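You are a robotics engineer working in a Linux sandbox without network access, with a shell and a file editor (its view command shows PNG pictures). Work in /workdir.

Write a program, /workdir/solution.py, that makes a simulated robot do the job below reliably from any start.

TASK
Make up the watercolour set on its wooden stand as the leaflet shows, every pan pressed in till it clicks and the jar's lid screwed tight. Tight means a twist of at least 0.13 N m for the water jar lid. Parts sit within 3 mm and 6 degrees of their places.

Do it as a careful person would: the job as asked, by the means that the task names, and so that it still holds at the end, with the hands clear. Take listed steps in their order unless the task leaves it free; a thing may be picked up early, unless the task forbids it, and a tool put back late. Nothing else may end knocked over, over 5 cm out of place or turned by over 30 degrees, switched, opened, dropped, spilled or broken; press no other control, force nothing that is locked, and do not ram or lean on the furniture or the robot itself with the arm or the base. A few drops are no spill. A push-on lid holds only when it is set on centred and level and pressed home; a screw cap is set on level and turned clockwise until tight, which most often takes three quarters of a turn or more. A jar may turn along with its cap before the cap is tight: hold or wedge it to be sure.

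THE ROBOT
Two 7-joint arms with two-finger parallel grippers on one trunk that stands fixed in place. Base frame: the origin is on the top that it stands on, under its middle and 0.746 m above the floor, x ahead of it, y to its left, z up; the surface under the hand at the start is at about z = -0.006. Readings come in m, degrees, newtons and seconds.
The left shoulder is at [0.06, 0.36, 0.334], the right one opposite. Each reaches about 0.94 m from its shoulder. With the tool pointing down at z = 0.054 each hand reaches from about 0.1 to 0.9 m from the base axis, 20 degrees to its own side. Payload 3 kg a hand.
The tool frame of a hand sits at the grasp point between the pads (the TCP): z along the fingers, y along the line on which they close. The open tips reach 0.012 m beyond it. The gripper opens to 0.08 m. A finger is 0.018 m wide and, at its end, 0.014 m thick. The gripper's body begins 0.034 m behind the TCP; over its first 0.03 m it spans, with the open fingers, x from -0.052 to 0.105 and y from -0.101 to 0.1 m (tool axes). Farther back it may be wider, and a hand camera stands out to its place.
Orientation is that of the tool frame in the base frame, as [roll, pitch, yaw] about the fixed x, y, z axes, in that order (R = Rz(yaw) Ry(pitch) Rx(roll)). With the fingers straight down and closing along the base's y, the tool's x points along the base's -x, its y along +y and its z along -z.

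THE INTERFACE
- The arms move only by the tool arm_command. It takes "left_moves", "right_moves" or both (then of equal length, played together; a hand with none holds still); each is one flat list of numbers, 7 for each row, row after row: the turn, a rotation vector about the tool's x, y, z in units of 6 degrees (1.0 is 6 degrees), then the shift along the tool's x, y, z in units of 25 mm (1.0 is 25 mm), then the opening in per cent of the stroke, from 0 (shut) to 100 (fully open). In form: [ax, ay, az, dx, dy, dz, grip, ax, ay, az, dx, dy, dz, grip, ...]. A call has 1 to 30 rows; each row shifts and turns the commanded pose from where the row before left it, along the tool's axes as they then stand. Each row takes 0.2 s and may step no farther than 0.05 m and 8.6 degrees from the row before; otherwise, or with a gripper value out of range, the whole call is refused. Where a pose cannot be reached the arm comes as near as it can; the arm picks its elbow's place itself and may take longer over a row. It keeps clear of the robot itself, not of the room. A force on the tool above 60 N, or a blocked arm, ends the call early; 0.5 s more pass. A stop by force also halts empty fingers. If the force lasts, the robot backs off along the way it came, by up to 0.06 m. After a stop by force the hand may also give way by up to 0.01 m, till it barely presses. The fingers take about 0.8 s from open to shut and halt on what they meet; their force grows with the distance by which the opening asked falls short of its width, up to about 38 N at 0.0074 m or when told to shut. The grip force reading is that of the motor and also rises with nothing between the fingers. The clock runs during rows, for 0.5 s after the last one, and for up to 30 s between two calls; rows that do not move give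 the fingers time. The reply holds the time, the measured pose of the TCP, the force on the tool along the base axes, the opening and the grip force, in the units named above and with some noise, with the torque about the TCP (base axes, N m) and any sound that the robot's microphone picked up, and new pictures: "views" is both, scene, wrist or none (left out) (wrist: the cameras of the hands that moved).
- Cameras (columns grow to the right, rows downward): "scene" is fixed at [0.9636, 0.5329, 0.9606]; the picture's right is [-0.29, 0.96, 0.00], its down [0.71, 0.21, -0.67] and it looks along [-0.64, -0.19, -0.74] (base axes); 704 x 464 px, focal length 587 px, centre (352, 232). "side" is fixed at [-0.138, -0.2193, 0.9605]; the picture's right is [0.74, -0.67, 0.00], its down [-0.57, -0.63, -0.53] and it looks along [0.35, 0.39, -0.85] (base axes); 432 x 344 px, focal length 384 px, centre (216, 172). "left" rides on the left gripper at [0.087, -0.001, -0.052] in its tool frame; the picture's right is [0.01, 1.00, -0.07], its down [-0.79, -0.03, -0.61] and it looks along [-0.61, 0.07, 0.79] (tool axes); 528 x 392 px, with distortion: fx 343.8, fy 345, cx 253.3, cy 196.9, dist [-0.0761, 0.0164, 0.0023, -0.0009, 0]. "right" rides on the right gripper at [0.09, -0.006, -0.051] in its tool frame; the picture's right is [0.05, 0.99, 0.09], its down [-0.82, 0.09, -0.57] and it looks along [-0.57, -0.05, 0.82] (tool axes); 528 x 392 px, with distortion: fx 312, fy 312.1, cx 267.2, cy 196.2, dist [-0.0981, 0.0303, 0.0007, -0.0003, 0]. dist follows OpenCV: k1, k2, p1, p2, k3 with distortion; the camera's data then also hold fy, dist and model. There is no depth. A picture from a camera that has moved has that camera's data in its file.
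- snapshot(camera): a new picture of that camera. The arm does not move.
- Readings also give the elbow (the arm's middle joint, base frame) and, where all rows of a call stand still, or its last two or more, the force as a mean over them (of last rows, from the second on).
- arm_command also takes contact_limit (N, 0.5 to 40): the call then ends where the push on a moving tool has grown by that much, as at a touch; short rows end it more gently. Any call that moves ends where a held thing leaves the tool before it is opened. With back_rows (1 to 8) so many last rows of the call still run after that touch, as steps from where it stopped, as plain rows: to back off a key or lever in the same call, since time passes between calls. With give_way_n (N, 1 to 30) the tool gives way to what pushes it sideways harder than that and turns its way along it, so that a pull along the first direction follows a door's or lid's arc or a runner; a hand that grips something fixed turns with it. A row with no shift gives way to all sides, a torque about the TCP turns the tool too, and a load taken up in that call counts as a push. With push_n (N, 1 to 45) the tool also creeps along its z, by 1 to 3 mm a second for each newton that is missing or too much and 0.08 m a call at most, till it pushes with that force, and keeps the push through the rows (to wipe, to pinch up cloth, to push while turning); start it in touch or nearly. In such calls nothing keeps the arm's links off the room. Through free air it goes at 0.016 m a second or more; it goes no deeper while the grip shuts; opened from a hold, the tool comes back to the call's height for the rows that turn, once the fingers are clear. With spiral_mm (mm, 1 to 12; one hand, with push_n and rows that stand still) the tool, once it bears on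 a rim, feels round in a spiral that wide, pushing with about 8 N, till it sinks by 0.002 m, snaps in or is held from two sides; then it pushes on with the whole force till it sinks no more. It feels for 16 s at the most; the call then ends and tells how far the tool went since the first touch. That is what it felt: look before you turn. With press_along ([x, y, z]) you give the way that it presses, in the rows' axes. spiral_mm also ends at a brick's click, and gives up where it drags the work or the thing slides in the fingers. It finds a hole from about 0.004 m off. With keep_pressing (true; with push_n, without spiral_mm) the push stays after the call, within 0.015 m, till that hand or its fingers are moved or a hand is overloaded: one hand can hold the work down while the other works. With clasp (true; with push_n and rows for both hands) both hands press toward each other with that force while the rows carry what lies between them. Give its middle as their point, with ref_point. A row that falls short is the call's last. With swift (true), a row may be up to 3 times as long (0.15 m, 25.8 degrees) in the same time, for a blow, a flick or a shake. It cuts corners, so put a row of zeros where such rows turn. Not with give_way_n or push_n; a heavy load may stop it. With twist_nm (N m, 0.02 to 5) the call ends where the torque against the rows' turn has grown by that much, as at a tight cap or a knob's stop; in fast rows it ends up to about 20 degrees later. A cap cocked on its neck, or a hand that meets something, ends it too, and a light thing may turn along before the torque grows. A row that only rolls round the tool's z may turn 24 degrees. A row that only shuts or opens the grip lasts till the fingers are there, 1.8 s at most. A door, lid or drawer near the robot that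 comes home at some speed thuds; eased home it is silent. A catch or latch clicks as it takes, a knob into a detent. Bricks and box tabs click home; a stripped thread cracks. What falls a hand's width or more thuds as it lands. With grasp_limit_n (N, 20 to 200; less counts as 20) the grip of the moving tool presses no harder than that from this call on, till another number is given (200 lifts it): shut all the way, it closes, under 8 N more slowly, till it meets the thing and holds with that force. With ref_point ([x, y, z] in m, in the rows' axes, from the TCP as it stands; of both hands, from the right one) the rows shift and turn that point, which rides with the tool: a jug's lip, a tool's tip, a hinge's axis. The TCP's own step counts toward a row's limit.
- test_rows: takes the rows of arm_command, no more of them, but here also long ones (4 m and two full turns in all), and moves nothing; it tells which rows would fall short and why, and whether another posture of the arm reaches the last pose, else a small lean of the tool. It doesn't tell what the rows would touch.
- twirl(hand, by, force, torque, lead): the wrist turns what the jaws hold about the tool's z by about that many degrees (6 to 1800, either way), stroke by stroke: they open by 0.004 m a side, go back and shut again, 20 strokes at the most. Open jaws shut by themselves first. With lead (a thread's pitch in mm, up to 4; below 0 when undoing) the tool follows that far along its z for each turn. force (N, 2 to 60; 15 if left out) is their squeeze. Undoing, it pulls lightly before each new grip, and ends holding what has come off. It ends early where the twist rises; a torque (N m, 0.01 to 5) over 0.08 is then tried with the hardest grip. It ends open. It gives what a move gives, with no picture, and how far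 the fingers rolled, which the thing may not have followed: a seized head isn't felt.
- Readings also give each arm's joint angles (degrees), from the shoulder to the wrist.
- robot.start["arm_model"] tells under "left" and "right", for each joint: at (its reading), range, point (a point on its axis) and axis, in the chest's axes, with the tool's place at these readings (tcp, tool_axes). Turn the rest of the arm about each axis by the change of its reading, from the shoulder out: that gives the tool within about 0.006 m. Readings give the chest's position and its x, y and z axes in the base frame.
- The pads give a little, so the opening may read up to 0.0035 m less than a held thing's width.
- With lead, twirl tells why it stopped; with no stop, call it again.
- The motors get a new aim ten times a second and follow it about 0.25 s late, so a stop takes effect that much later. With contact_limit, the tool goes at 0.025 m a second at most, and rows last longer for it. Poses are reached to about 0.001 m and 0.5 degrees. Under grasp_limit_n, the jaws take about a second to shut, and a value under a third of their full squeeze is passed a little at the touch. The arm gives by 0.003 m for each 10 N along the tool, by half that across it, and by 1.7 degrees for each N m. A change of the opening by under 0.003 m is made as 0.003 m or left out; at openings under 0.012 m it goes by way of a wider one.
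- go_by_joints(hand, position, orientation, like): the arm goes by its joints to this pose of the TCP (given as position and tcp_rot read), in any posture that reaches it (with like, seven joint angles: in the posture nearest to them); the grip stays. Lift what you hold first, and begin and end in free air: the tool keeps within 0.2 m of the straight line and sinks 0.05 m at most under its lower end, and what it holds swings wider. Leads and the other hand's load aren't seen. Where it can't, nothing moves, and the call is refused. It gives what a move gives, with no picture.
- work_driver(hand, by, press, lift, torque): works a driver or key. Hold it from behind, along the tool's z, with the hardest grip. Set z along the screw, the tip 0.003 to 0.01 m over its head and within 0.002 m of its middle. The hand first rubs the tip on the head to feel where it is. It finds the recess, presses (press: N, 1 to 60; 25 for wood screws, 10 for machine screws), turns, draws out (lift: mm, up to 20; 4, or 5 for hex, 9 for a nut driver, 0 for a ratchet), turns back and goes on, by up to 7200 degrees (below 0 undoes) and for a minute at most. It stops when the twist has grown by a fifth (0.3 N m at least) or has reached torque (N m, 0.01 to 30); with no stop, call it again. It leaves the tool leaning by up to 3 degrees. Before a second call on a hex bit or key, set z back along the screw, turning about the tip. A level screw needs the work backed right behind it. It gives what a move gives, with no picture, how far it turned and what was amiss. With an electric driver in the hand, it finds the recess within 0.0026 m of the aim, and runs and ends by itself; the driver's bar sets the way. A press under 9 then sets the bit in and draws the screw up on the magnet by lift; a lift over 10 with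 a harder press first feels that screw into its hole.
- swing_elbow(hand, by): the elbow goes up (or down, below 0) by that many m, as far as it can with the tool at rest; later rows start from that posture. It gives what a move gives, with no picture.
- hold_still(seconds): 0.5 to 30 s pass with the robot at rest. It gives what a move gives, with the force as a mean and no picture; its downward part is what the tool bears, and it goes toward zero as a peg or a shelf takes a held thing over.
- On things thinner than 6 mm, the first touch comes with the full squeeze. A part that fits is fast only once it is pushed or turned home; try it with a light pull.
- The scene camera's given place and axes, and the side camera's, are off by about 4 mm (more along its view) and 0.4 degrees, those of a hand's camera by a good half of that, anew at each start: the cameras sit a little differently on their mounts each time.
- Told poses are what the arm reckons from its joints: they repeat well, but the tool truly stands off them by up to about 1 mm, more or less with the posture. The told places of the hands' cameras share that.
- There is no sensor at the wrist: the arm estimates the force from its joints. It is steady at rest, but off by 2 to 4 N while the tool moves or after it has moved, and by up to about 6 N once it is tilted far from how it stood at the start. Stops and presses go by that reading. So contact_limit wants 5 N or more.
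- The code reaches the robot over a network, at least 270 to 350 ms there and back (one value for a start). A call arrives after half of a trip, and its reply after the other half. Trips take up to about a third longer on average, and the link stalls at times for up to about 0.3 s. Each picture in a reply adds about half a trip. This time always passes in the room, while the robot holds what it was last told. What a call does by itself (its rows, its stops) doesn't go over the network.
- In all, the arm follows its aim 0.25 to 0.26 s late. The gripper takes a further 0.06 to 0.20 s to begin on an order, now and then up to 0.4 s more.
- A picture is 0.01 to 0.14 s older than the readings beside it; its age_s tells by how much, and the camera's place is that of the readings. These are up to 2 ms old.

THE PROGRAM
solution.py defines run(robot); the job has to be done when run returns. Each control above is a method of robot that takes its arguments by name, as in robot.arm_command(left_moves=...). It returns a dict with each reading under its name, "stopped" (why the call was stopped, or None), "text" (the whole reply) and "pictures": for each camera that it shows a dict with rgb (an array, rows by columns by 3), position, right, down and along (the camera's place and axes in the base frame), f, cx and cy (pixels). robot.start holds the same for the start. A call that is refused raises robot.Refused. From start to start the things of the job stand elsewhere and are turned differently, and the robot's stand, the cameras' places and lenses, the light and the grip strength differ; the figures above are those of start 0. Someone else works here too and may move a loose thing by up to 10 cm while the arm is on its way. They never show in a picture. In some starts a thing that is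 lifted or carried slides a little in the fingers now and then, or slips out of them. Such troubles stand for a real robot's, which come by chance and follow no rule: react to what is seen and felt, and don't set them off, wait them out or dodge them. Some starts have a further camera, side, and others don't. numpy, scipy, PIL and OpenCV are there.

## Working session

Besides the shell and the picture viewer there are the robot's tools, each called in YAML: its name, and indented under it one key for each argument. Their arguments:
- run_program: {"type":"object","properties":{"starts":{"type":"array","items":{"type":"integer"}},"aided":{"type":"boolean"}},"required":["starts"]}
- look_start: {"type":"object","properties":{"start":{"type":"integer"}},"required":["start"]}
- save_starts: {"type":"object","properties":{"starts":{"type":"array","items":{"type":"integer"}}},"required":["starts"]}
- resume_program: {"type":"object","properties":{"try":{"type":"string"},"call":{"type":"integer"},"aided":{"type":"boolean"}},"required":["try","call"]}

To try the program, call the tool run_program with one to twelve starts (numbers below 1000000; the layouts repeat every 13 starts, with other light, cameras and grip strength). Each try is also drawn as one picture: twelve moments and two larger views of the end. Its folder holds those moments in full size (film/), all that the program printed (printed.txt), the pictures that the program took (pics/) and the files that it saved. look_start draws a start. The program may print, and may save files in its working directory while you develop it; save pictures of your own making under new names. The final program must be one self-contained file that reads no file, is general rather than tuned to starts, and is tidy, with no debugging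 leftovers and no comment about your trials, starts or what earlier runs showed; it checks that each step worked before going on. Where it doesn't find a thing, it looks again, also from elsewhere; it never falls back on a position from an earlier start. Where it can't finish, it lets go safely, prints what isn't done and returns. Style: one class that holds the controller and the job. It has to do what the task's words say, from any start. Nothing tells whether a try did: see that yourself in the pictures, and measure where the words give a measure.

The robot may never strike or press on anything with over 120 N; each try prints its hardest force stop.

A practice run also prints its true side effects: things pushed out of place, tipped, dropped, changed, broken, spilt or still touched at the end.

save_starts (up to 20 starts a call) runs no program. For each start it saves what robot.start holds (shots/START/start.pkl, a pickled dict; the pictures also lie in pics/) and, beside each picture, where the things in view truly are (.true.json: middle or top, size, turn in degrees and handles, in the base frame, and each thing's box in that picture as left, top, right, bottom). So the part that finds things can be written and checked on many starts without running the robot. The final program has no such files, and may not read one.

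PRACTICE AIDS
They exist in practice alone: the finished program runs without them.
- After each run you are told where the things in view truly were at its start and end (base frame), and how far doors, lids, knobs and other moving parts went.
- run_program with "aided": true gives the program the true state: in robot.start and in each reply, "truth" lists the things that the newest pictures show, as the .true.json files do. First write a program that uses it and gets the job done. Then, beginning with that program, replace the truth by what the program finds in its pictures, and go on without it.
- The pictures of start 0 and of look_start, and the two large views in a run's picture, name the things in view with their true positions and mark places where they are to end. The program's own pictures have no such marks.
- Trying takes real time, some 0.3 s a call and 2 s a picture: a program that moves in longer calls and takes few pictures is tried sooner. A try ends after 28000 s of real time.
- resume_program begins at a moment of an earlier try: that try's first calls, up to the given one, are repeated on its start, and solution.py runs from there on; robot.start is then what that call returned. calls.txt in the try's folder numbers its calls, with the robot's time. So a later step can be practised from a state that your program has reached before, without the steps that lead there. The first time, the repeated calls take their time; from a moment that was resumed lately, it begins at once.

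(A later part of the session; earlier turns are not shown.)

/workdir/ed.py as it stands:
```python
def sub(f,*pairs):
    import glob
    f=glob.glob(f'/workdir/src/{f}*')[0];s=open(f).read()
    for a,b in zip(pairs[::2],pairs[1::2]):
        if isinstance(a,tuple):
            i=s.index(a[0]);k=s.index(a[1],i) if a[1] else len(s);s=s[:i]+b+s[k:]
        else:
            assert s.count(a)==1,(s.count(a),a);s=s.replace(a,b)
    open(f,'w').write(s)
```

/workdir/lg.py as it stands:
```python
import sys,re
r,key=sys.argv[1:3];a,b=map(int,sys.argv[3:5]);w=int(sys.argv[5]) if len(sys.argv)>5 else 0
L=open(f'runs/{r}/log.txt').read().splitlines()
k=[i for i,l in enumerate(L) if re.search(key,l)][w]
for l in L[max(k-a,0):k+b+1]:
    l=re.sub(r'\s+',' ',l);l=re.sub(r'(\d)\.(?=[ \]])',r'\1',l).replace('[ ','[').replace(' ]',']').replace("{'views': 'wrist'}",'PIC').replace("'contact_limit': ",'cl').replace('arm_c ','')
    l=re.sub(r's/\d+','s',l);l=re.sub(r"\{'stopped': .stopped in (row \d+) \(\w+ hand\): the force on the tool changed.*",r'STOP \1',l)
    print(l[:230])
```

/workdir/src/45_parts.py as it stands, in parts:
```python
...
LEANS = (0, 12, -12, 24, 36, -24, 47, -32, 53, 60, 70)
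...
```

run_program:
  starts: [0,2,7,8,9,10,12]
  aided: true

```text
start 0: the program ran to its end; ended at 285 s after 104 calls; force stops 0; side effects: none; picture: runs/013_start0/film.png
truly, at the start (base frame, m): wooden paint stand middle [0.308, 0.179, 0.01], turned -92.0 degrees; mixing dish middle [0.15, 0.067, 0.003], turned 21.0 degrees; mixing dish middle [0.197, -0.031, 0.003], turned 23.0 degrees; square water jar middle [0.113, -0.09, 0.017], turned -96.0 degrees; block eraser middle [0.318, -0.064, 0.002], turned 20.0 degrees; red round brush middle [0.486, -0.137, 0.014], turned -83.0 degrees; blue wash brush middle [0.405, -0.146, 0.014], turned -83.0 degrees; yellow sketching pencil middle [0.445, -0.139, 0.014], turned -83.0 degrees; white paint pan middle [0.276, 0.436, 0.009], turned -110.0 degrees; yellow paint pan middle [0.23, 0.513, 0.009], turned -110.0 degrees; grey paint pan middle [0.295, 0.489, 0.009], turned -110.0 degrees; red paint pan middle [0.314, 0.543, 0.009], turned -110.0 degrees; pink paint pan middle [0.268, 0.619, 0.009], turned -110.0 degrees; green paint pan middle [0.333, 0.596, 0.009], turned -110.0 degrees; blue paint pan middle [0.211, 0.459, 0.009], turned -110.0 degrees; teal paint pan middle [0.341, 0.413, 0.009], turned -110.0 degrees
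truly, at the end (base frame, m): wooden paint stand middle [0.308, 0.179, 0.01], turned -92.0 degrees; mixing dish middle [0.15, 0.067, 0.003], turned 21.0 degrees; mixing dish middle [0.197, -0.031, 0.003], turned 23.0 degrees; square water jar middle [0.113, -0.09, 0.017], turned -96.0 degrees; block eraser middle [0.318, -0.064, 0.002], turned 20.0 degrees; red round brush middle [0.486, -0.137, 0.014], turned -83.0 degrees; blue wash brush middle [0.405, -0.146, 0.014], turned -83.0 degrees; yellow sketching pencil middle [0.445, -0.139, 0.014], turned -83.0 degrees; white paint pan middle [0.276, 0.436, 0.009], turned -110.0 degrees; yellow paint pan middle [0.23, 0.513, 0.009], turned -110.0 degrees; grey paint pan middle [0.295, 0.489, 0.009], turned -110.0 degrees; red paint pan middle [0.314, 0.543, 0.009], turned -110.0 degrees; pink paint pan middle [0.268, 0.619, 0.009], turned -110.0 degrees; green paint pan middle [0.333, 0.596, 0.009], turned -110.0 degrees; blue paint pan middle [0.211, 0.459, 0.009], turned -110.0 degrees; teal paint pan middle [0.341, 0.413, 0.009], turned -110.0 degrees

start 2: the program ran to its end; ended at 553 s after 184 calls; force stops 0; side effects: none; picture: runs/013_start2/film.png
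truly, at the start (base frame, m): wooden paint stand middle [0.282, -0.175, 0.016], turned -87.0 degrees; mixing dish middle [0.186, -0.388, 0.009], turned 3.0 degrees; mixing dish middle [0.228, -0.464, 0.009], turned 6.0 degrees; square water jar middle [0.218, -0.552, 0.023], turned -60.0 degrees; block eraser middle [0.344, -0.386, 0.008], turned 12.0 degrees; red round brush middle [0.515, -0.443, 0.02], turned -61.0 degrees; blue wash brush middle [0.442, -0.484, 0.02], turned -61.0 degrees; yellow sketching pencil middle [0.477, -0.462, 0.02], turned -61.0 degrees; white paint pan middle [0.231, 0.062, 0.014], turned -91.0 degrees; yellow paint pan middle [0.161, 0.121, 0.014], turned -91.0 degrees; grey paint pan middle [0.232, 0.12, 0.014], turned -91.0 degrees; red paint pan middle [0.233, 0.178, 0.014], turned -91.0 degrees; pink paint pan middle [0.163, 0.237, 0.014], turned -91.0 degrees; green paint pan middle [0.234, 0.236, 0.014], turned -91.0 degrees; blue paint pan middle [0.16, 0.063, 0.014], turned -91.0 degrees; teal paint pan middle [0.302, 0.06, 0.014], turned -91.0 degrees
truly, at the end (base frame, m): wooden paint stand middle [0.282, -0.175, 0.016], turned -87.0 degrees; mixing dish middle [0.186, -0.388, 0.009], turned 3.0 degrees; mixing dish middle [0.228, -0.464, 0.009], turned 6.0 degrees; square water jar middle [0.218, -0.552, 0.023], turned -60.0 degrees; block eraser middle [0.344, -0.386, 0.008], turned 12.0 degrees; red round brush middle [0.515, -0.443, 0.02], turned -61.0 degrees; blue wash brush middle [0.442, -0.484, 0.02], turned -61.0 degrees; yellow sketching pencil middle [0.477, -0.462, 0.02], turned -61.0 degrees; white paint pan middle [0.231, 0.062, 0.014], turned -91.0 degrees; yellow paint pan middle [0.161, 0.121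, 0.014], turned -91.0 degrees; grey paint pan middle [0.232, 0.12, 0.014], turned -91.0 degrees; red paint pan middle [0.233, 0.178, 0.014], turned -91.0 degrees; pink paint pan middle [0.163, 0.237, 0.014], turned -91.0 degrees; green paint pan middle [0.234, 0.236, 0.014], turned -91.0 degrees; blue paint pan middle [0.16, 0.063, 0.014], turned -91.0 degrees; teal paint pan middle [0.302, 0.06, 0.014], turned -91.0 degrees

start 7: the program ran to its end; ended at 222 s after 85 calls; force stops 0; side effects: none; picture: runs/013_start7/film.png
truly, at the start (base frame, m): wooden paint stand middle [0.308, -0.163, 0.008], turned -97.0 degrees; mixing dish middle [0.184, -0.391, 0.001], turned -2.0 degrees; mixing dish middle [0.228, -0.468, 0.001], turned -2.0 degrees; square water jar middle [0.302, -0.583, 0.015], turned -101.0 degrees; block eraser middle [0.285, -0.393, 0.0], turned 7.0 degrees; red round brush middle [0.461, -0.517, 0.012], turned -98.0 degrees; blue wash brush middle [0.376, -0.505, 0.012], turned -98.0 degrees; yellow sketching pencil middle [0.419, -0.509, 0.012], turned -98.0 degrees; white paint pan middle [0.272, 0.1, 0.007], turned -93.0 degrees; yellow paint pan middle [0.213, 0.155, 0.007], turned -93.0 degrees; grey paint pan middle [0.275, 0.151, 0.007], turned -93.0 degrees; red paint pan middle [0.278, 0.201, 0.007], turned -93.0 degrees; pink paint pan middle [0.219, 0.256, 0.007], turned -93.0 degrees; green paint pan middle [0.281, 0.252, 0.007], turned -93.0 degrees; blue paint pan middle [0.21, 0.104, 0.007], turned -93.0 degrees; teal paint pan middle [0.334, 0.097, 0.007], turned -93.0 degrees
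truly, at the end (base frame, m): wooden paint stand middle [0.308, -0.163, 0.008], turned -97.0 degrees; mixing dish middle [0.184, -0.391, 0.001], turned -2.0 degrees; mixing dish middle [0.228, -0.468, 0.001], turned -2.0 degrees; square water jar middle [0.302, -0.583, 0.015], turned -101.0 degrees; block eraser middle [0.285, -0.393, 0.0], turned 7.0 degrees; red round brush middle [0.461, -0.517, 0.012], turned -98.0 degrees; blue wash brush middle [0.376, -0.505, 0.012], turned -98.0 degrees; yellow sketching pencil middle [0.419, -0.509, 0.012], turned -98.0 degrees; white paint pan middle [0.272, 0.1, 0.007], turned -93.0 degrees; yellow paint pan middle [0.213, 0.155, 0.007], turned -93.0 degrees; grey paint pan middle [0.275, 0.151, 0.007], turned -93.0 degrees; red paint pan middle [0.278, 0.201, 0.007], turned -93.0 degrees; pink paint pan middle [0.219, 0.256, 0.007], turned -93.0 degrees; green paint pan middle [0.281, 0.252, 0.007], turned -93.0 degrees; blue paint pan middle [0.21, 0.104, 0.007], turned -93.0 degrees; teal paint pan middle [0.334, 0.097, 0.007], turned -93.0 degrees

start 8: the program ran to its end; ended at 191 s after 74 calls; force stops 0; side effects: none; picture: runs/013_start8/film.png
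truly, at the start (base frame, m): wooden paint stand middle [0.253, 0.217, 0.006], turned -135.0 degrees; mixing dish middle [0.016, 0.137, 0.0], turned -16.0 degrees; mixing dish middle [0.075, 0.065, 0.0], turned -68.0 degrees; square water jar middle [-0.089, 0.03, 0.013], turned -162.0 degrees; block eraser middle [0.145, -0.003, -0.001], turned -53.0 degrees; red round brush middle [0.188, -0.195, 0.01], turned -167.0 degrees; blue wash brush middle [0.17, -0.119, 0.01], turned -167.0 degrees; yellow sketching pencil middle [0.181, -0.157, 0.01], turned -167.0 degrees; white paint pan middle [0.359, 0.45, 0.005], turned -147.0 degrees; yellow paint pan middle [0.367, 0.528, 0.005], turned -147.0 degrees; teal paint pan middle [0.393, 0.399, 0.005], turned -147.0 degrees; red paint pan middle [0.442, 0.505, 0.005], turned -147.0 degrees; pink paint pan middle [0.45, 0.583, 0.005], turned -147.0 degrees; purple paint pan middle [0.518, 0.481, 0.005], turned -147.0 degrees; blue paint pan middle [0.325, 0.501, 0.005], turned -147.0 degrees; green paint pan middle [0.484, 0.532, 0.005], turned -147.0 degrees
truly, at the end (base frame, m): wooden paint stand middle [0.253, 0.217, 0.006], turned -135.0 degrees; mixing dish middle [0.016, 0.137, 0.0], turned -16.0 degrees; mixing dish middle [0.075, 0.065, 0.0], turned -68.0 degrees; square water jar middle [-0.089, 0.03, 0.013], turned -162.0 degrees; block eraser middle [0.145, -0.003, -0.001], turned -53.0 degrees; red round brush middle [0.188, -0.195, 0.01], turned -167.0 degrees; blue wash brush middle [0.17, -0.119, 0.01], turned -167.0 degrees; yellow sketching pencil middle [0.181, -0.157, 0.01], turned -167.0 degrees; white paint pan middle [0.359, 0.45, 0.005], turned -147.0 degrees; yellow paint pan middle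 [0.367, 0.528, 0.005], turned -147.0 degrees; teal paint pan middle [0.393, 0.399, 0.005], turned -147.0 degrees; red paint pan middle [0.442, 0.505, 0.005], turned -147.0 degrees; pink paint pan middle [0.45, 0.583, 0.005], turned -147.0 degrees; purple paint pan middle [0.518, 0.481, 0.005], turned -147.0 degrees; blue paint pan middle [0.325, 0.501, 0.005], turned -147.0 degrees; green paint pan middle [0.484, 0.532, 0.005], turned -147.0 degrees

start 9: the program ran to its end; ended at 170 s after 67 calls; force stops 0; side effects: none; picture: runs/013_start9/film.png
truly, at the start (base frame, m): wooden paint stand middle [0.289, -0.155, 0.008], turned -92.0 degrees; mixing dish middle [0.074, -0.243, 0.001], turned 6.0 degrees; mixing dish middle [0.19, -0.392, 0.001], turned -25.0 degrees; square water jar middle [0.12, -0.468, 0.015], turned -97.0 degrees; block eraser middle [0.263, -0.414, 0.0], turned 7.0 degrees; red round brush middle [0.413, -0.47, 0.012], turned -94.0 degrees; blue wash brush middle [0.329, -0.465, 0.012], turned -94.0 degrees; yellow sketching pencil middle [0.37, -0.465, 0.012], turned -94.0 degrees; white paint pan middle [0.274, 0.113, 0.007], turned -107.0 degrees; yellow paint pan middle [0.223, 0.189, 0.007], turned -107.0 degrees; purple paint pan middle [0.393, 0.26, 0.007], turned -107.0 degrees; red paint pan middle [0.308, 0.225, 0.007], turned -107.0 degrees; pink paint pan middle [0.256, 0.301, 0.007], turned -107.0 degrees; orange paint pan middle [0.36, 0.148, 0.007], turned -107.0 degrees; blue paint pan middle [0.206, 0.133, 0.007], turned -107.0 degrees; teal paint pan middle [0.343, 0.092, 0.007], turned -107.0 degrees
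truly, at the end (base frame, m): wooden paint stand middle [0.289, -0.155, 0.008], turned -92.0 degrees; mixing dish middle [0.074, -0.243, 0.001], turned 6.0 degrees; mixing dish middle [0.19, -0.392, 0.001], turned -25.0 degrees; square water jar middle [0.12, -0.468, 0.015], turned -97.0 degrees; block eraser middle [0.263, -0.414, 0.0], turned 7.0 degrees; red round brush middle [0.413, -0.47, 0.012], turned -94.0 degrees; blue wash brush middle [0.329, -0.465, 0.012], turned -94.0 degrees; yellow sketching pencil middle [0.37, -0.465, 0.012], turned -94.0 degrees; white paint pan middle [0.274, 0.113, 0.007], turned -107.0 degrees; yellow paint pan middle [0.223, 0.189, 0.007], turned -107.0 degrees; purple paint pan middle [0.393, 0.26, 0.007], turned -107.0 degrees; red paint pan middle [0.308, 0.225, 0.007], turned -107.0 degrees; pink paint pan middle [0.256, 0.301, 0.007], turned -107.0 degrees; orange paint pan middle [0.36, 0.148, 0.007], turned -107.0 degrees; blue paint pan middle [0.206, 0.133, 0.007], turned -107.0 degrees; teal paint pan middle [0.343, 0.092, 0.007], turned -107.0 degrees

start 10: the program ran to its end; ended at 172 s after 66 calls; force stops 0; side effects: none; picture: runs/013_start10/film.png
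truly, at the start (base frame, m): wooden paint stand middle [0.28, 0.138, 0.01], turned -96.0 degrees; mixing dish middle [0.099, 0.024, 0.003], turned 12.0 degrees; mixing dish middle [0.308, -0.175, 0.003], turned -11.0 degrees; square water jar middle [0.038, -0.223, 0.017], turned -81.0 degrees; block eraser middle [0.171, -0.14, 0.002], turned -31.0 degrees; red round brush middle [0.477, -0.202, 0.014], turned -93.0 degrees; blue wash brush middle [0.394, -0.198, 0.014], turned -93.0 degrees; yellow sketching pencil middle [0.436, -0.198, 0.014], turned -93.0 degrees; white paint pan middle [0.329, 0.351, 0.009], turned -94.0 degrees; yellow paint pan middle [0.269, 0.407, 0.009], turned -94.0 degrees; grey paint pan middle [0.332, 0.403, 0.009], turned -94.0 degrees; red paint pan middle [0.336, 0.455, 0.009], turned -94.0 degrees; pink paint pan middle [0.276, 0.511, 0.009], turned -94.0 degrees; orange paint pan middle [0.396, 0.399, 0.009], turned -94.0 degrees; blue paint pan middle [0.265, 0.355, 0.009], turned -94.0 degrees; green paint pan middle [0.339, 0.507, 0.009], turned -94.0 degrees
truly, at the end (base frame, m): wooden paint stand middle [0.28, 0.138, 0.01], turned -96.0 degrees; mixing dish middle [0.099, 0.024, 0.003], turned 12.0 degrees; mixing dish middle [0.308, -0.175, 0.003], turned -11.0 degrees; square water jar middle [0.038, -0.223, 0.017], turned -81.0 degrees; block eraser middle [0.171, -0.14, 0.002], turned -31.0 degrees; red round brush middle [0.477, -0.202, 0.014], turned -93.0 degrees; blue wash brush middle [0.394, -0.198, 0.014], turned -93.0 degrees; yellow sketching pencil middle [0.436, -0.198, 0.014], turned -93.0 degrees; white paint pan middle [0.329, 0.351, 0.009], turned -94.0 degrees; yellow paint pan middle [0.269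, 0.407, 0.009], turned -94.0 degrees; grey paint pan middle [0.332, 0.403, 0.009], turned -94.0 degrees; red paint pan middle [0.336, 0.455, 0.009], turned -94.0 degrees; pink paint pan middle [0.276, 0.511, 0.009], turned -94.0 degrees; orange paint pan middle [0.396, 0.399, 0.009], turned -94.0 degrees; blue paint pan middle [0.265, 0.355, 0.009], turned -94.0 degrees; green paint pan middle [0.339, 0.507, 0.009], turned -94.0 degrees

start 12: the program ran to its end; ended at 227 s after 88 calls; force stops 0; side effects: none; picture: runs/013_start12/film.png
truly, at the start (base frame, m): wooden paint stand middle [0.352, -0.086, 0.011], turned -91.0 degrees; mixing dish middle [0.166, -0.287, 0.005], turned -21.0 degrees; mixing dish middle [0.179, -0.379, 0.005], turned 3.0 degrees; square water jar middle [0.214, -0.496, 0.018], turned -62.0 degrees; block eraser middle [0.259, -0.333, 0.004], turned -29.0 degrees; red round brush middle [0.439, -0.395, 0.015], turned -91.0 degrees; blue wash brush middle [0.358, -0.394, 0.015], turned -91.0 degrees; yellow sketching pencil middle [0.398, -0.393, 0.015], turned -91.0 degrees; white paint pan middle [0.321, 0.187, 0.01], turned -74.0 degrees; yellow paint pan middle [0.248, 0.218, 0.01], turned -74.0 degrees; orange paint pan middle [0.366, 0.252, 0.01], turned -74.0 degrees; red paint pan middle [0.293, 0.283, 0.01], turned -74.0 degrees; pink paint pan middle [0.221, 0.314, 0.01], turned -74.0 degrees; purple paint pan middle [0.338, 0.348, 0.01], turned -74.0 degrees; blue paint pan middle [0.262, 0.17, 0.01], turned -74.0 degrees; grey paint pan middle [0.307, 0.235, 0.01], turned -74.0 degrees
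truly, at the end (base frame, m): wooden paint stand middle [0.352, -0.086, 0.011], turned -91.0 degrees; mixing dish middle [0.166, -0.287, 0.005], turned -21.0 degrees; mixing dish middle [0.179, -0.379, 0.005], turned 3.0 degrees; square water jar middle [0.214, -0.496, 0.018], turned -62.0 degrees; block eraser middle [0.259, -0.333, 0.004], turned -29.0 degrees; red round brush middle [0.439, -0.395, 0.015], turned -91.0 degrees; blue wash brush middle [0.358, -0.394, 0.015], turned -91.0 degrees; yellow sketching pencil middle [0.398, -0.393, 0.015], turned -91.0 degrees; white paint pan middle [0.321, 0.187, 0.01], turned -74.0 degrees; yellow paint pan middle [0.248, 0.218, 0.01], turned -74.0 degrees; orange paint pan middle [0.366, 0.252, 0.01], turned -74.0 degrees; red paint pan middle [0.293, 0.283, 0.01], turned -74.0 degrees; pink paint pan middle [0.221, 0.314, 0.01], turned -74.0 degrees; purple paint pan middle [0.338, 0.348, 0.01], turned -74.0 degrees; blue paint pan middle [0.262, 0.17, 0.01], turned -74.0 degrees; grey paint pan middle [0.307, 0.235, 0.01], turned -74.0 degrees
```

```bash
cd /workdir && python - <<'E'
from ed import sub
sub('70',"            keys = [(heading, lean) for lean in LEANS for heading in hold.headings]\n","",
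"*key, hold.roll) for key in keys])","*angles, hold.roll) for angles in hold.turns])","for heading, _ in keys])","for heading, _ in hold.turns])","in zip(keys, grips, widths","in zip(hold.turns, grips, widths")
E
cat chk.py | head -30; python chk.py runs/013_start* 2>&1 | cut -c1-250 | tail -30; grep -hE "RuntimeError|REFUSED|NO VIEW" runs/013*/log.txt | cut -c1-60 | sort | uniq -c | sort -rn | head -8; python lg.py 013_start2 "leaflet" 0 300 | grep -E "found|PIC|NO V" | cut -c1-100 | awk '/PIC/{c++;next}{print c" pics; "$0;c=0}' | head -24
```

```text
from dev import *
import sys
names='blue yellow black pink white grey red green teal orange brown purple'.split()
def true_parts(i):
    L=truth(i);T={t['name']:t for t in L};ks=[k for k,n in enumerate(names) if n+' paint pan' in T]
    G=np.linalg.lstsq([[1,k%4,k//4] for k in ks],[np.array(T[names[k]+' paint pan']['centre'])*1000 for k in ks])[0]
    out=[(n+' pan',shift(*(G[0]+G[1]*(k%4)+G[2]*(k//4)))@turn(Z,T['blue paint pan']['yaw'])) for k,n in enumerate(names)]
    N={'block eraser':'pale pink eraser','mixing dish':'white dish','square water jar':'light blue jar','yellow sketching pencil':'yellow pencil','blue wash brush':'blue brush','red round brush':'red brush'}
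    return out+[(N[t['name']],shift(*np.array(t['centre'])*1000)@turn(Z,t['yaw'])) for t in L if t['name'] in N]
if __name__=='__main__':
  for r in sys.argv[1:]:
    r=r.split('/')[-1];j=job(r,0);T=true_parts(int(r.split('start')[1]));o=[];e=[]
    for p in j.parts:
        c=[t for n,t in T if n==p.name]
        if not p.found:o.append(p.name+' MISSING')
        elif c:
            d=min((to_vector(inv(t)@p.pose) for t in c),key=lambda d:norm(d[:3]));s=p.kind.symmetry;a=0 if p.kind.round else (d[5]+s/2)%s-s/2
            if p.kind.long:d[0]/=3
            e.append(np.abs(np.r_[d[:3],a]))
            if norm(d[:3])>3.5 or abs(a)>3:o.append(f'{p.name} {d[:3].round(1)} {a:.0f}')
    print(r,np.median(e,0) if e else '',o)
013_start0 [0.64 0.29 0.55 0.29] []
013_start10 [0.51 0.33 0.69 0.33] ['green pan [1.5 1.7 3.1] -1', 'yellow pencil [-6.6 -0.4  0.5] 180']
013_start12 [0.44 0.37 1.09 0.13] ['white pan [-344.5   85.7   -1.5] -18', 'green pan [-6.5  0.5  0.6] 0']
013_start2 [0.5  1.04 2.49 0.29] ['yellow pan [1.3 0.4 3.4] -0', 'white pan [ 0.5 -0.8  4.1] 0', 'grey pan [ 1.3 -0.8  4.7] -0', 'blue pan [ 1.3 -1.3  4. ] 0', 'black pan [-214.2  -20.2    1.7] -88', 'pale pink eraser [ 0.3 -0.3  3.8] -0', 'yellow pe
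013_start7 [0.8  0.73 0.56 0.74] ['white pan [ 404.1 -533.8    1.4] 46', 'yellow pencil [-5.1  0.3  0.5] 179']
013_start8 [0.48 0.28 0.86 0.25] ['white pan [ 534.7 -107.7    0.2] 60', 'yellow pencil [-6.  -0.5  0.4] -180']
013_start9 [0.37 0.19 0.6  0.51] ['yellow pencil [-3.6  0.6  0.5] -180']
      1 NO VIEW [500. -90.   0.] 320 0
      1 NO VIEW [500.  90.   0.] 320 0
2 pics; found yellow pencil [343.46 199 20.79] 89 q 0.69 1 cost 16.44 [16.44]
4 pics; found blue wash brush [440.19 -481.33 20.79] 119 q 0.82 1 cost 17.99 [17.99]
18 pics; NO VIEW [500 -90 0] 320 0
3 pics; NO VIEW [500 90 0] 320 0
14 pics; found red round brush [225.53 21.76 20.79] 179 q 0.6 1 cost 21.45 [21.45]
1 pics; found light blue jar [217.41 -552.4 24.96] 121 q 0.84 1 cost 7.75 [7.75]
1 pics; found white dish [228.24 -464.25 12.14] 26 q 0.59 1 cost 10.85 [10.85 10.85]
0 pics; found white dish [186.98 -389.35 12.04] 26 q 0.71 1 cost 7.9 [7.9 7.9]
1 pics; found pale pink eraser [344.39 -386.23 11.84] -168 q 1 1 cost 2.11 [2.11]
1 pics; found black lid [333.05 -476.59 7.53] 56 q 0.89 1 cost 3.65 [3.65]
6 pics; found yellow pan [161.4 119.8 17.38] -91 q 0.71 1 cost 8.04 [8.04 13.89]
0 pics; found green pan [232.63 236.19 13.84] -91 q 1 1 cost 0.68 [0.68 inf]
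0 pics; found white pan [230.16 61.23 18.09] -91 q 0.63 1 cost 10.14 [10.14 13.53]
0 pics; found grey pan [231.22 118.46 18.67] -91 q 0.74 1 cost 6.54 [6.54 8.8]
0 pics; found red pan [231.69 177.7 13.93] -93 q 1 1 cost 1.17 [1.17 8.38]
0 pics; found pink pan [163.4 236.88 14.67] -91 q 0.79 1 cost 6.69 [6.69 13.71]
0 pics; found blue pan [158.69 61.76 17.99] -91 q 0.79 1 cost 6.02 [6.02 inf]
0 pics; found teal pan [300.99 60 16.72] -91 q 0.73 1 cost 7.91 [7.91 inf]
0 pics; found orange pan [301.43 117.13 15.61] -91 q 1 0.97 cost 2.19 [2.19 5.15]
0 pics; found brown pan [302.96 176.42 14.42] -92 q 1 1 cost 1.17 [1.17 6.06]
0 pics; found purple pan [303.73 232.59 16.49] -93 q 0.55 1 cost 12.48 [12.48 21.17]
0 pics; found black pan [145.55 393.68 15.73] 1 q 0.7 1 cost 8.6 [8.6 13.91]
```

```bash
cd /workdir && ls && wc -l src/*.py exp/*.py *.py && cat build.py ed.py dev.py
```

```text
build.py
chk.py
crop.py
dev.py
ed.py
exp
fit1.pkl
fit1.py
kin.py
lg.py
m1.py
m2.py
m3.py
m4.py
mont.py
mount1.pkl
ortho.py
pics
runs
shots
solution.py
src
src_v1
start0
t1.py
t10.py
t11.py
t12.py
t2.py
t3.py
t4.py
t5.py
t6.py
t7.py
t8.py
t9.py
tab.py
v
vis0.py
    93 src/10_geometry.py
   130 src/20_arm.py
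   242 src/30_vision.py
    78 src/40_models.py
   123 src/45_parts.py
   235 src/50_control.py
   280 src/60_looking.py
    74 src/70_planning.py
   198 src/80_work.py
     5 exp/full.py
    34 exp/lib0.py
    32 exp/logger.py
    28 exp/probe.py
     9 exp/rest.py
     5 exp/stock.py
    15 exp/survey.py
     6 build.py
    21 chk.py
    23 crop.py
    66 dev.py
     9 ed.py
    24 fit1.py
    38 kin.py
     8 lg.py
    11 m1.py
    19 m2.py
    36 m3.py
    19 m4.py
    12 mont.py
    30 ortho.py
  1497 solution.py
    13 t1.py
    12 t10.py
    18 t11.py
    14 t12.py
     7 t2.py
    29 t3.py
    29 t4.py
    28 t5.py
    23 t6.py
     7 t7.py
    15 t8.py
     9 t9.py
    18 tab.py
    52 vis0.py
  3674 total
import glob,sys
final='final' in sys.argv
s=''.join(open(f).read() for f in sorted(glob.glob('src/*.py')))
if final: s=''.join(l for l in s.splitlines(True) if '#D' not in l)
else: s+='\n'+open('exp/logger.py').read()+'\n'+open('exp/'+(sys.argv[1] if len(sys.argv)>1 else 'full')+'.py').read()
compile(s,'solution.py','exec');open('solution.py','w').write(s);print(len(s.splitlines()),'lines')
def sub(f,*pairs):
    import glob
    f=glob.glob(f'/workdir/src/{f}*')[0];s=open(f).read()
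    for a,b in zip(pairs[::2],pairs[1::2]):
        if isinstance(a,tuple):
            i=s.index(a[0]);k=s.index(a[1],i) if a[1] else len(s);s=s[:i]+b+s[k:]
        else:
            assert s.count(a)==1,(s.count(a),a);s=s.replace(a,b)
    open(f,'w').write(s)
import glob,pickle,json
exec(''.join(open(f).read() for f in sorted(glob.glob('/workdir/src/*.py'))))
def replies(run):
    out=[]
    with open(f'/workdir/runs/{run}/shots.pkl','rb') as f:
        while True:
            try: r=pickle.load(f)
            except EOFError: return out
            out+=r if isinstance(r,list) else [r]
def toolpose(r,side):
    P=shift(*np.multiply(r[side+'_position'],1000));P[:3,:3]=Rotation.from_euler('xyz',r[side+'_tcp_rot'],degrees=True).as_matrix();return P
def load(run,mount={}):
    out=[]
    for r in replies(run):
        for side,d in r['pictures'].items():
            if side in SIDES:
                p=make_picture(d,side,toolpose(r,side),r[side+'_gripper_width']*1000,mount.get(side,np.eye(4)));p.n=r.get('n');p.truth=r.get('truth');out.append(p)
    return out
def truth(i):
    T={}
    for j in(i%13,i%13+13):
      for f in glob.glob(f'/workdir/shots/{j}/pics/*.true.json'):
        for t in json.load(open(f))['things']:
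            T[(t['name'],tuple(np.round(t['centre'],2)) if 'dish' in t['name'] else 0)]=t
    return list(T.values())
def draw(p,edges,size=300,pad=12,solids=(),reach=2):
    v=match_edges(p,moved(inv(p.eye),edges),reach,solids); q=v.pixels[v.shown]
    if not len(q): return np.zeros((size,size,3),np.uint8)
    c=(q.min(0)+q.max(0))/2;k=size/((q.max(0)-q.min(0)).max()+2*pad)
    im=cv2.warpAffine((255*(p.rgb[...,::-1]/255)**.75*(.6+.4*p.free[...,None])).astype(np.uint8),np.c_[np.eye(2)*k,size/2-k*c],(size,size),flags=2)
    for a,b,w in zip(q,v.found[v.shown],v.weights[v.shown]):
        cv2.circle(im,tuple(np.round((a-c)*k+size/2).astype(int)),1,(0,255,0) if w>.5 and norm(a-b)<1 else (0,0,255),-1)
    return im
def sheet(ims,cols,out='/workdir/v/a.png'):
    H=max(i.shape[0] for i in ims);W=max(i.shape[1] for i in ims)
    M=np.zeros((H*-(-len(ims)//cols),W*cols,3),np.uint8)
    for k,i in enumerate(ims): M[k//cols*H:k//cols*H+i.shape[0],k%cols*W:k%cols*W+i.shape[1]]=i
    cv2.imwrite(out,M)
np.set_printoptions(precision=2,suppress=True,linewidth=200)
def log(*a): print(*a)
def job(run,k=-1):
    """offline job object from a dumped state"""
    S=[]
    with open(f'/workdir/runs/{run}/state.pkl','rb') as f:
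        while True:
            try:S.append(pickle.load(f))
            except EOFError:break
    j=WatercolourJob.__new__(WatercolourJob);j.__dict__.update(S[k]);return j
def pic_before(r,P,key,which=0):
    n=open(f'/workdir/runs/{r}/log.txt').readlines()
    k=[i for i,l in enumerate(n) if key in l][which];k=int([l for l in n[:k] if l.startswith('  #') and 'wrist' in l][-1].split()[0][1:]);return [p for p in P if p.n==k][0]
import re
def states(run):
    S=[]
    with open(f'/workdir/runs/{run}/state.pkl','rb') as f:
        while True:
            try:S.append(pickle.load(f))
            except EOFError:return S
def events(run,key):
    """for each log line matching key: job state before it, the line, and the pictures taken so far"""
    S=states(run);P={p.n:p for p in load(run,S[-1]['mount'])};pics=[]
    for l in open(f'/workdir/runs/{run}/log.txt'):
        if l.startswith('  #') and 'wrist' in l and int(l.split()[0][1:]) in P: pics.append(P[int(l.split()[0][1:])])
        if re.search(key,l):
            j=WatercolourJob.__new__(WatercolourJob);j.__dict__.update(pickle.loads(pickle.dumps([s for s in S if s['n']<pics[-1].n][-1])))
            yield j,l,pics[:]
```

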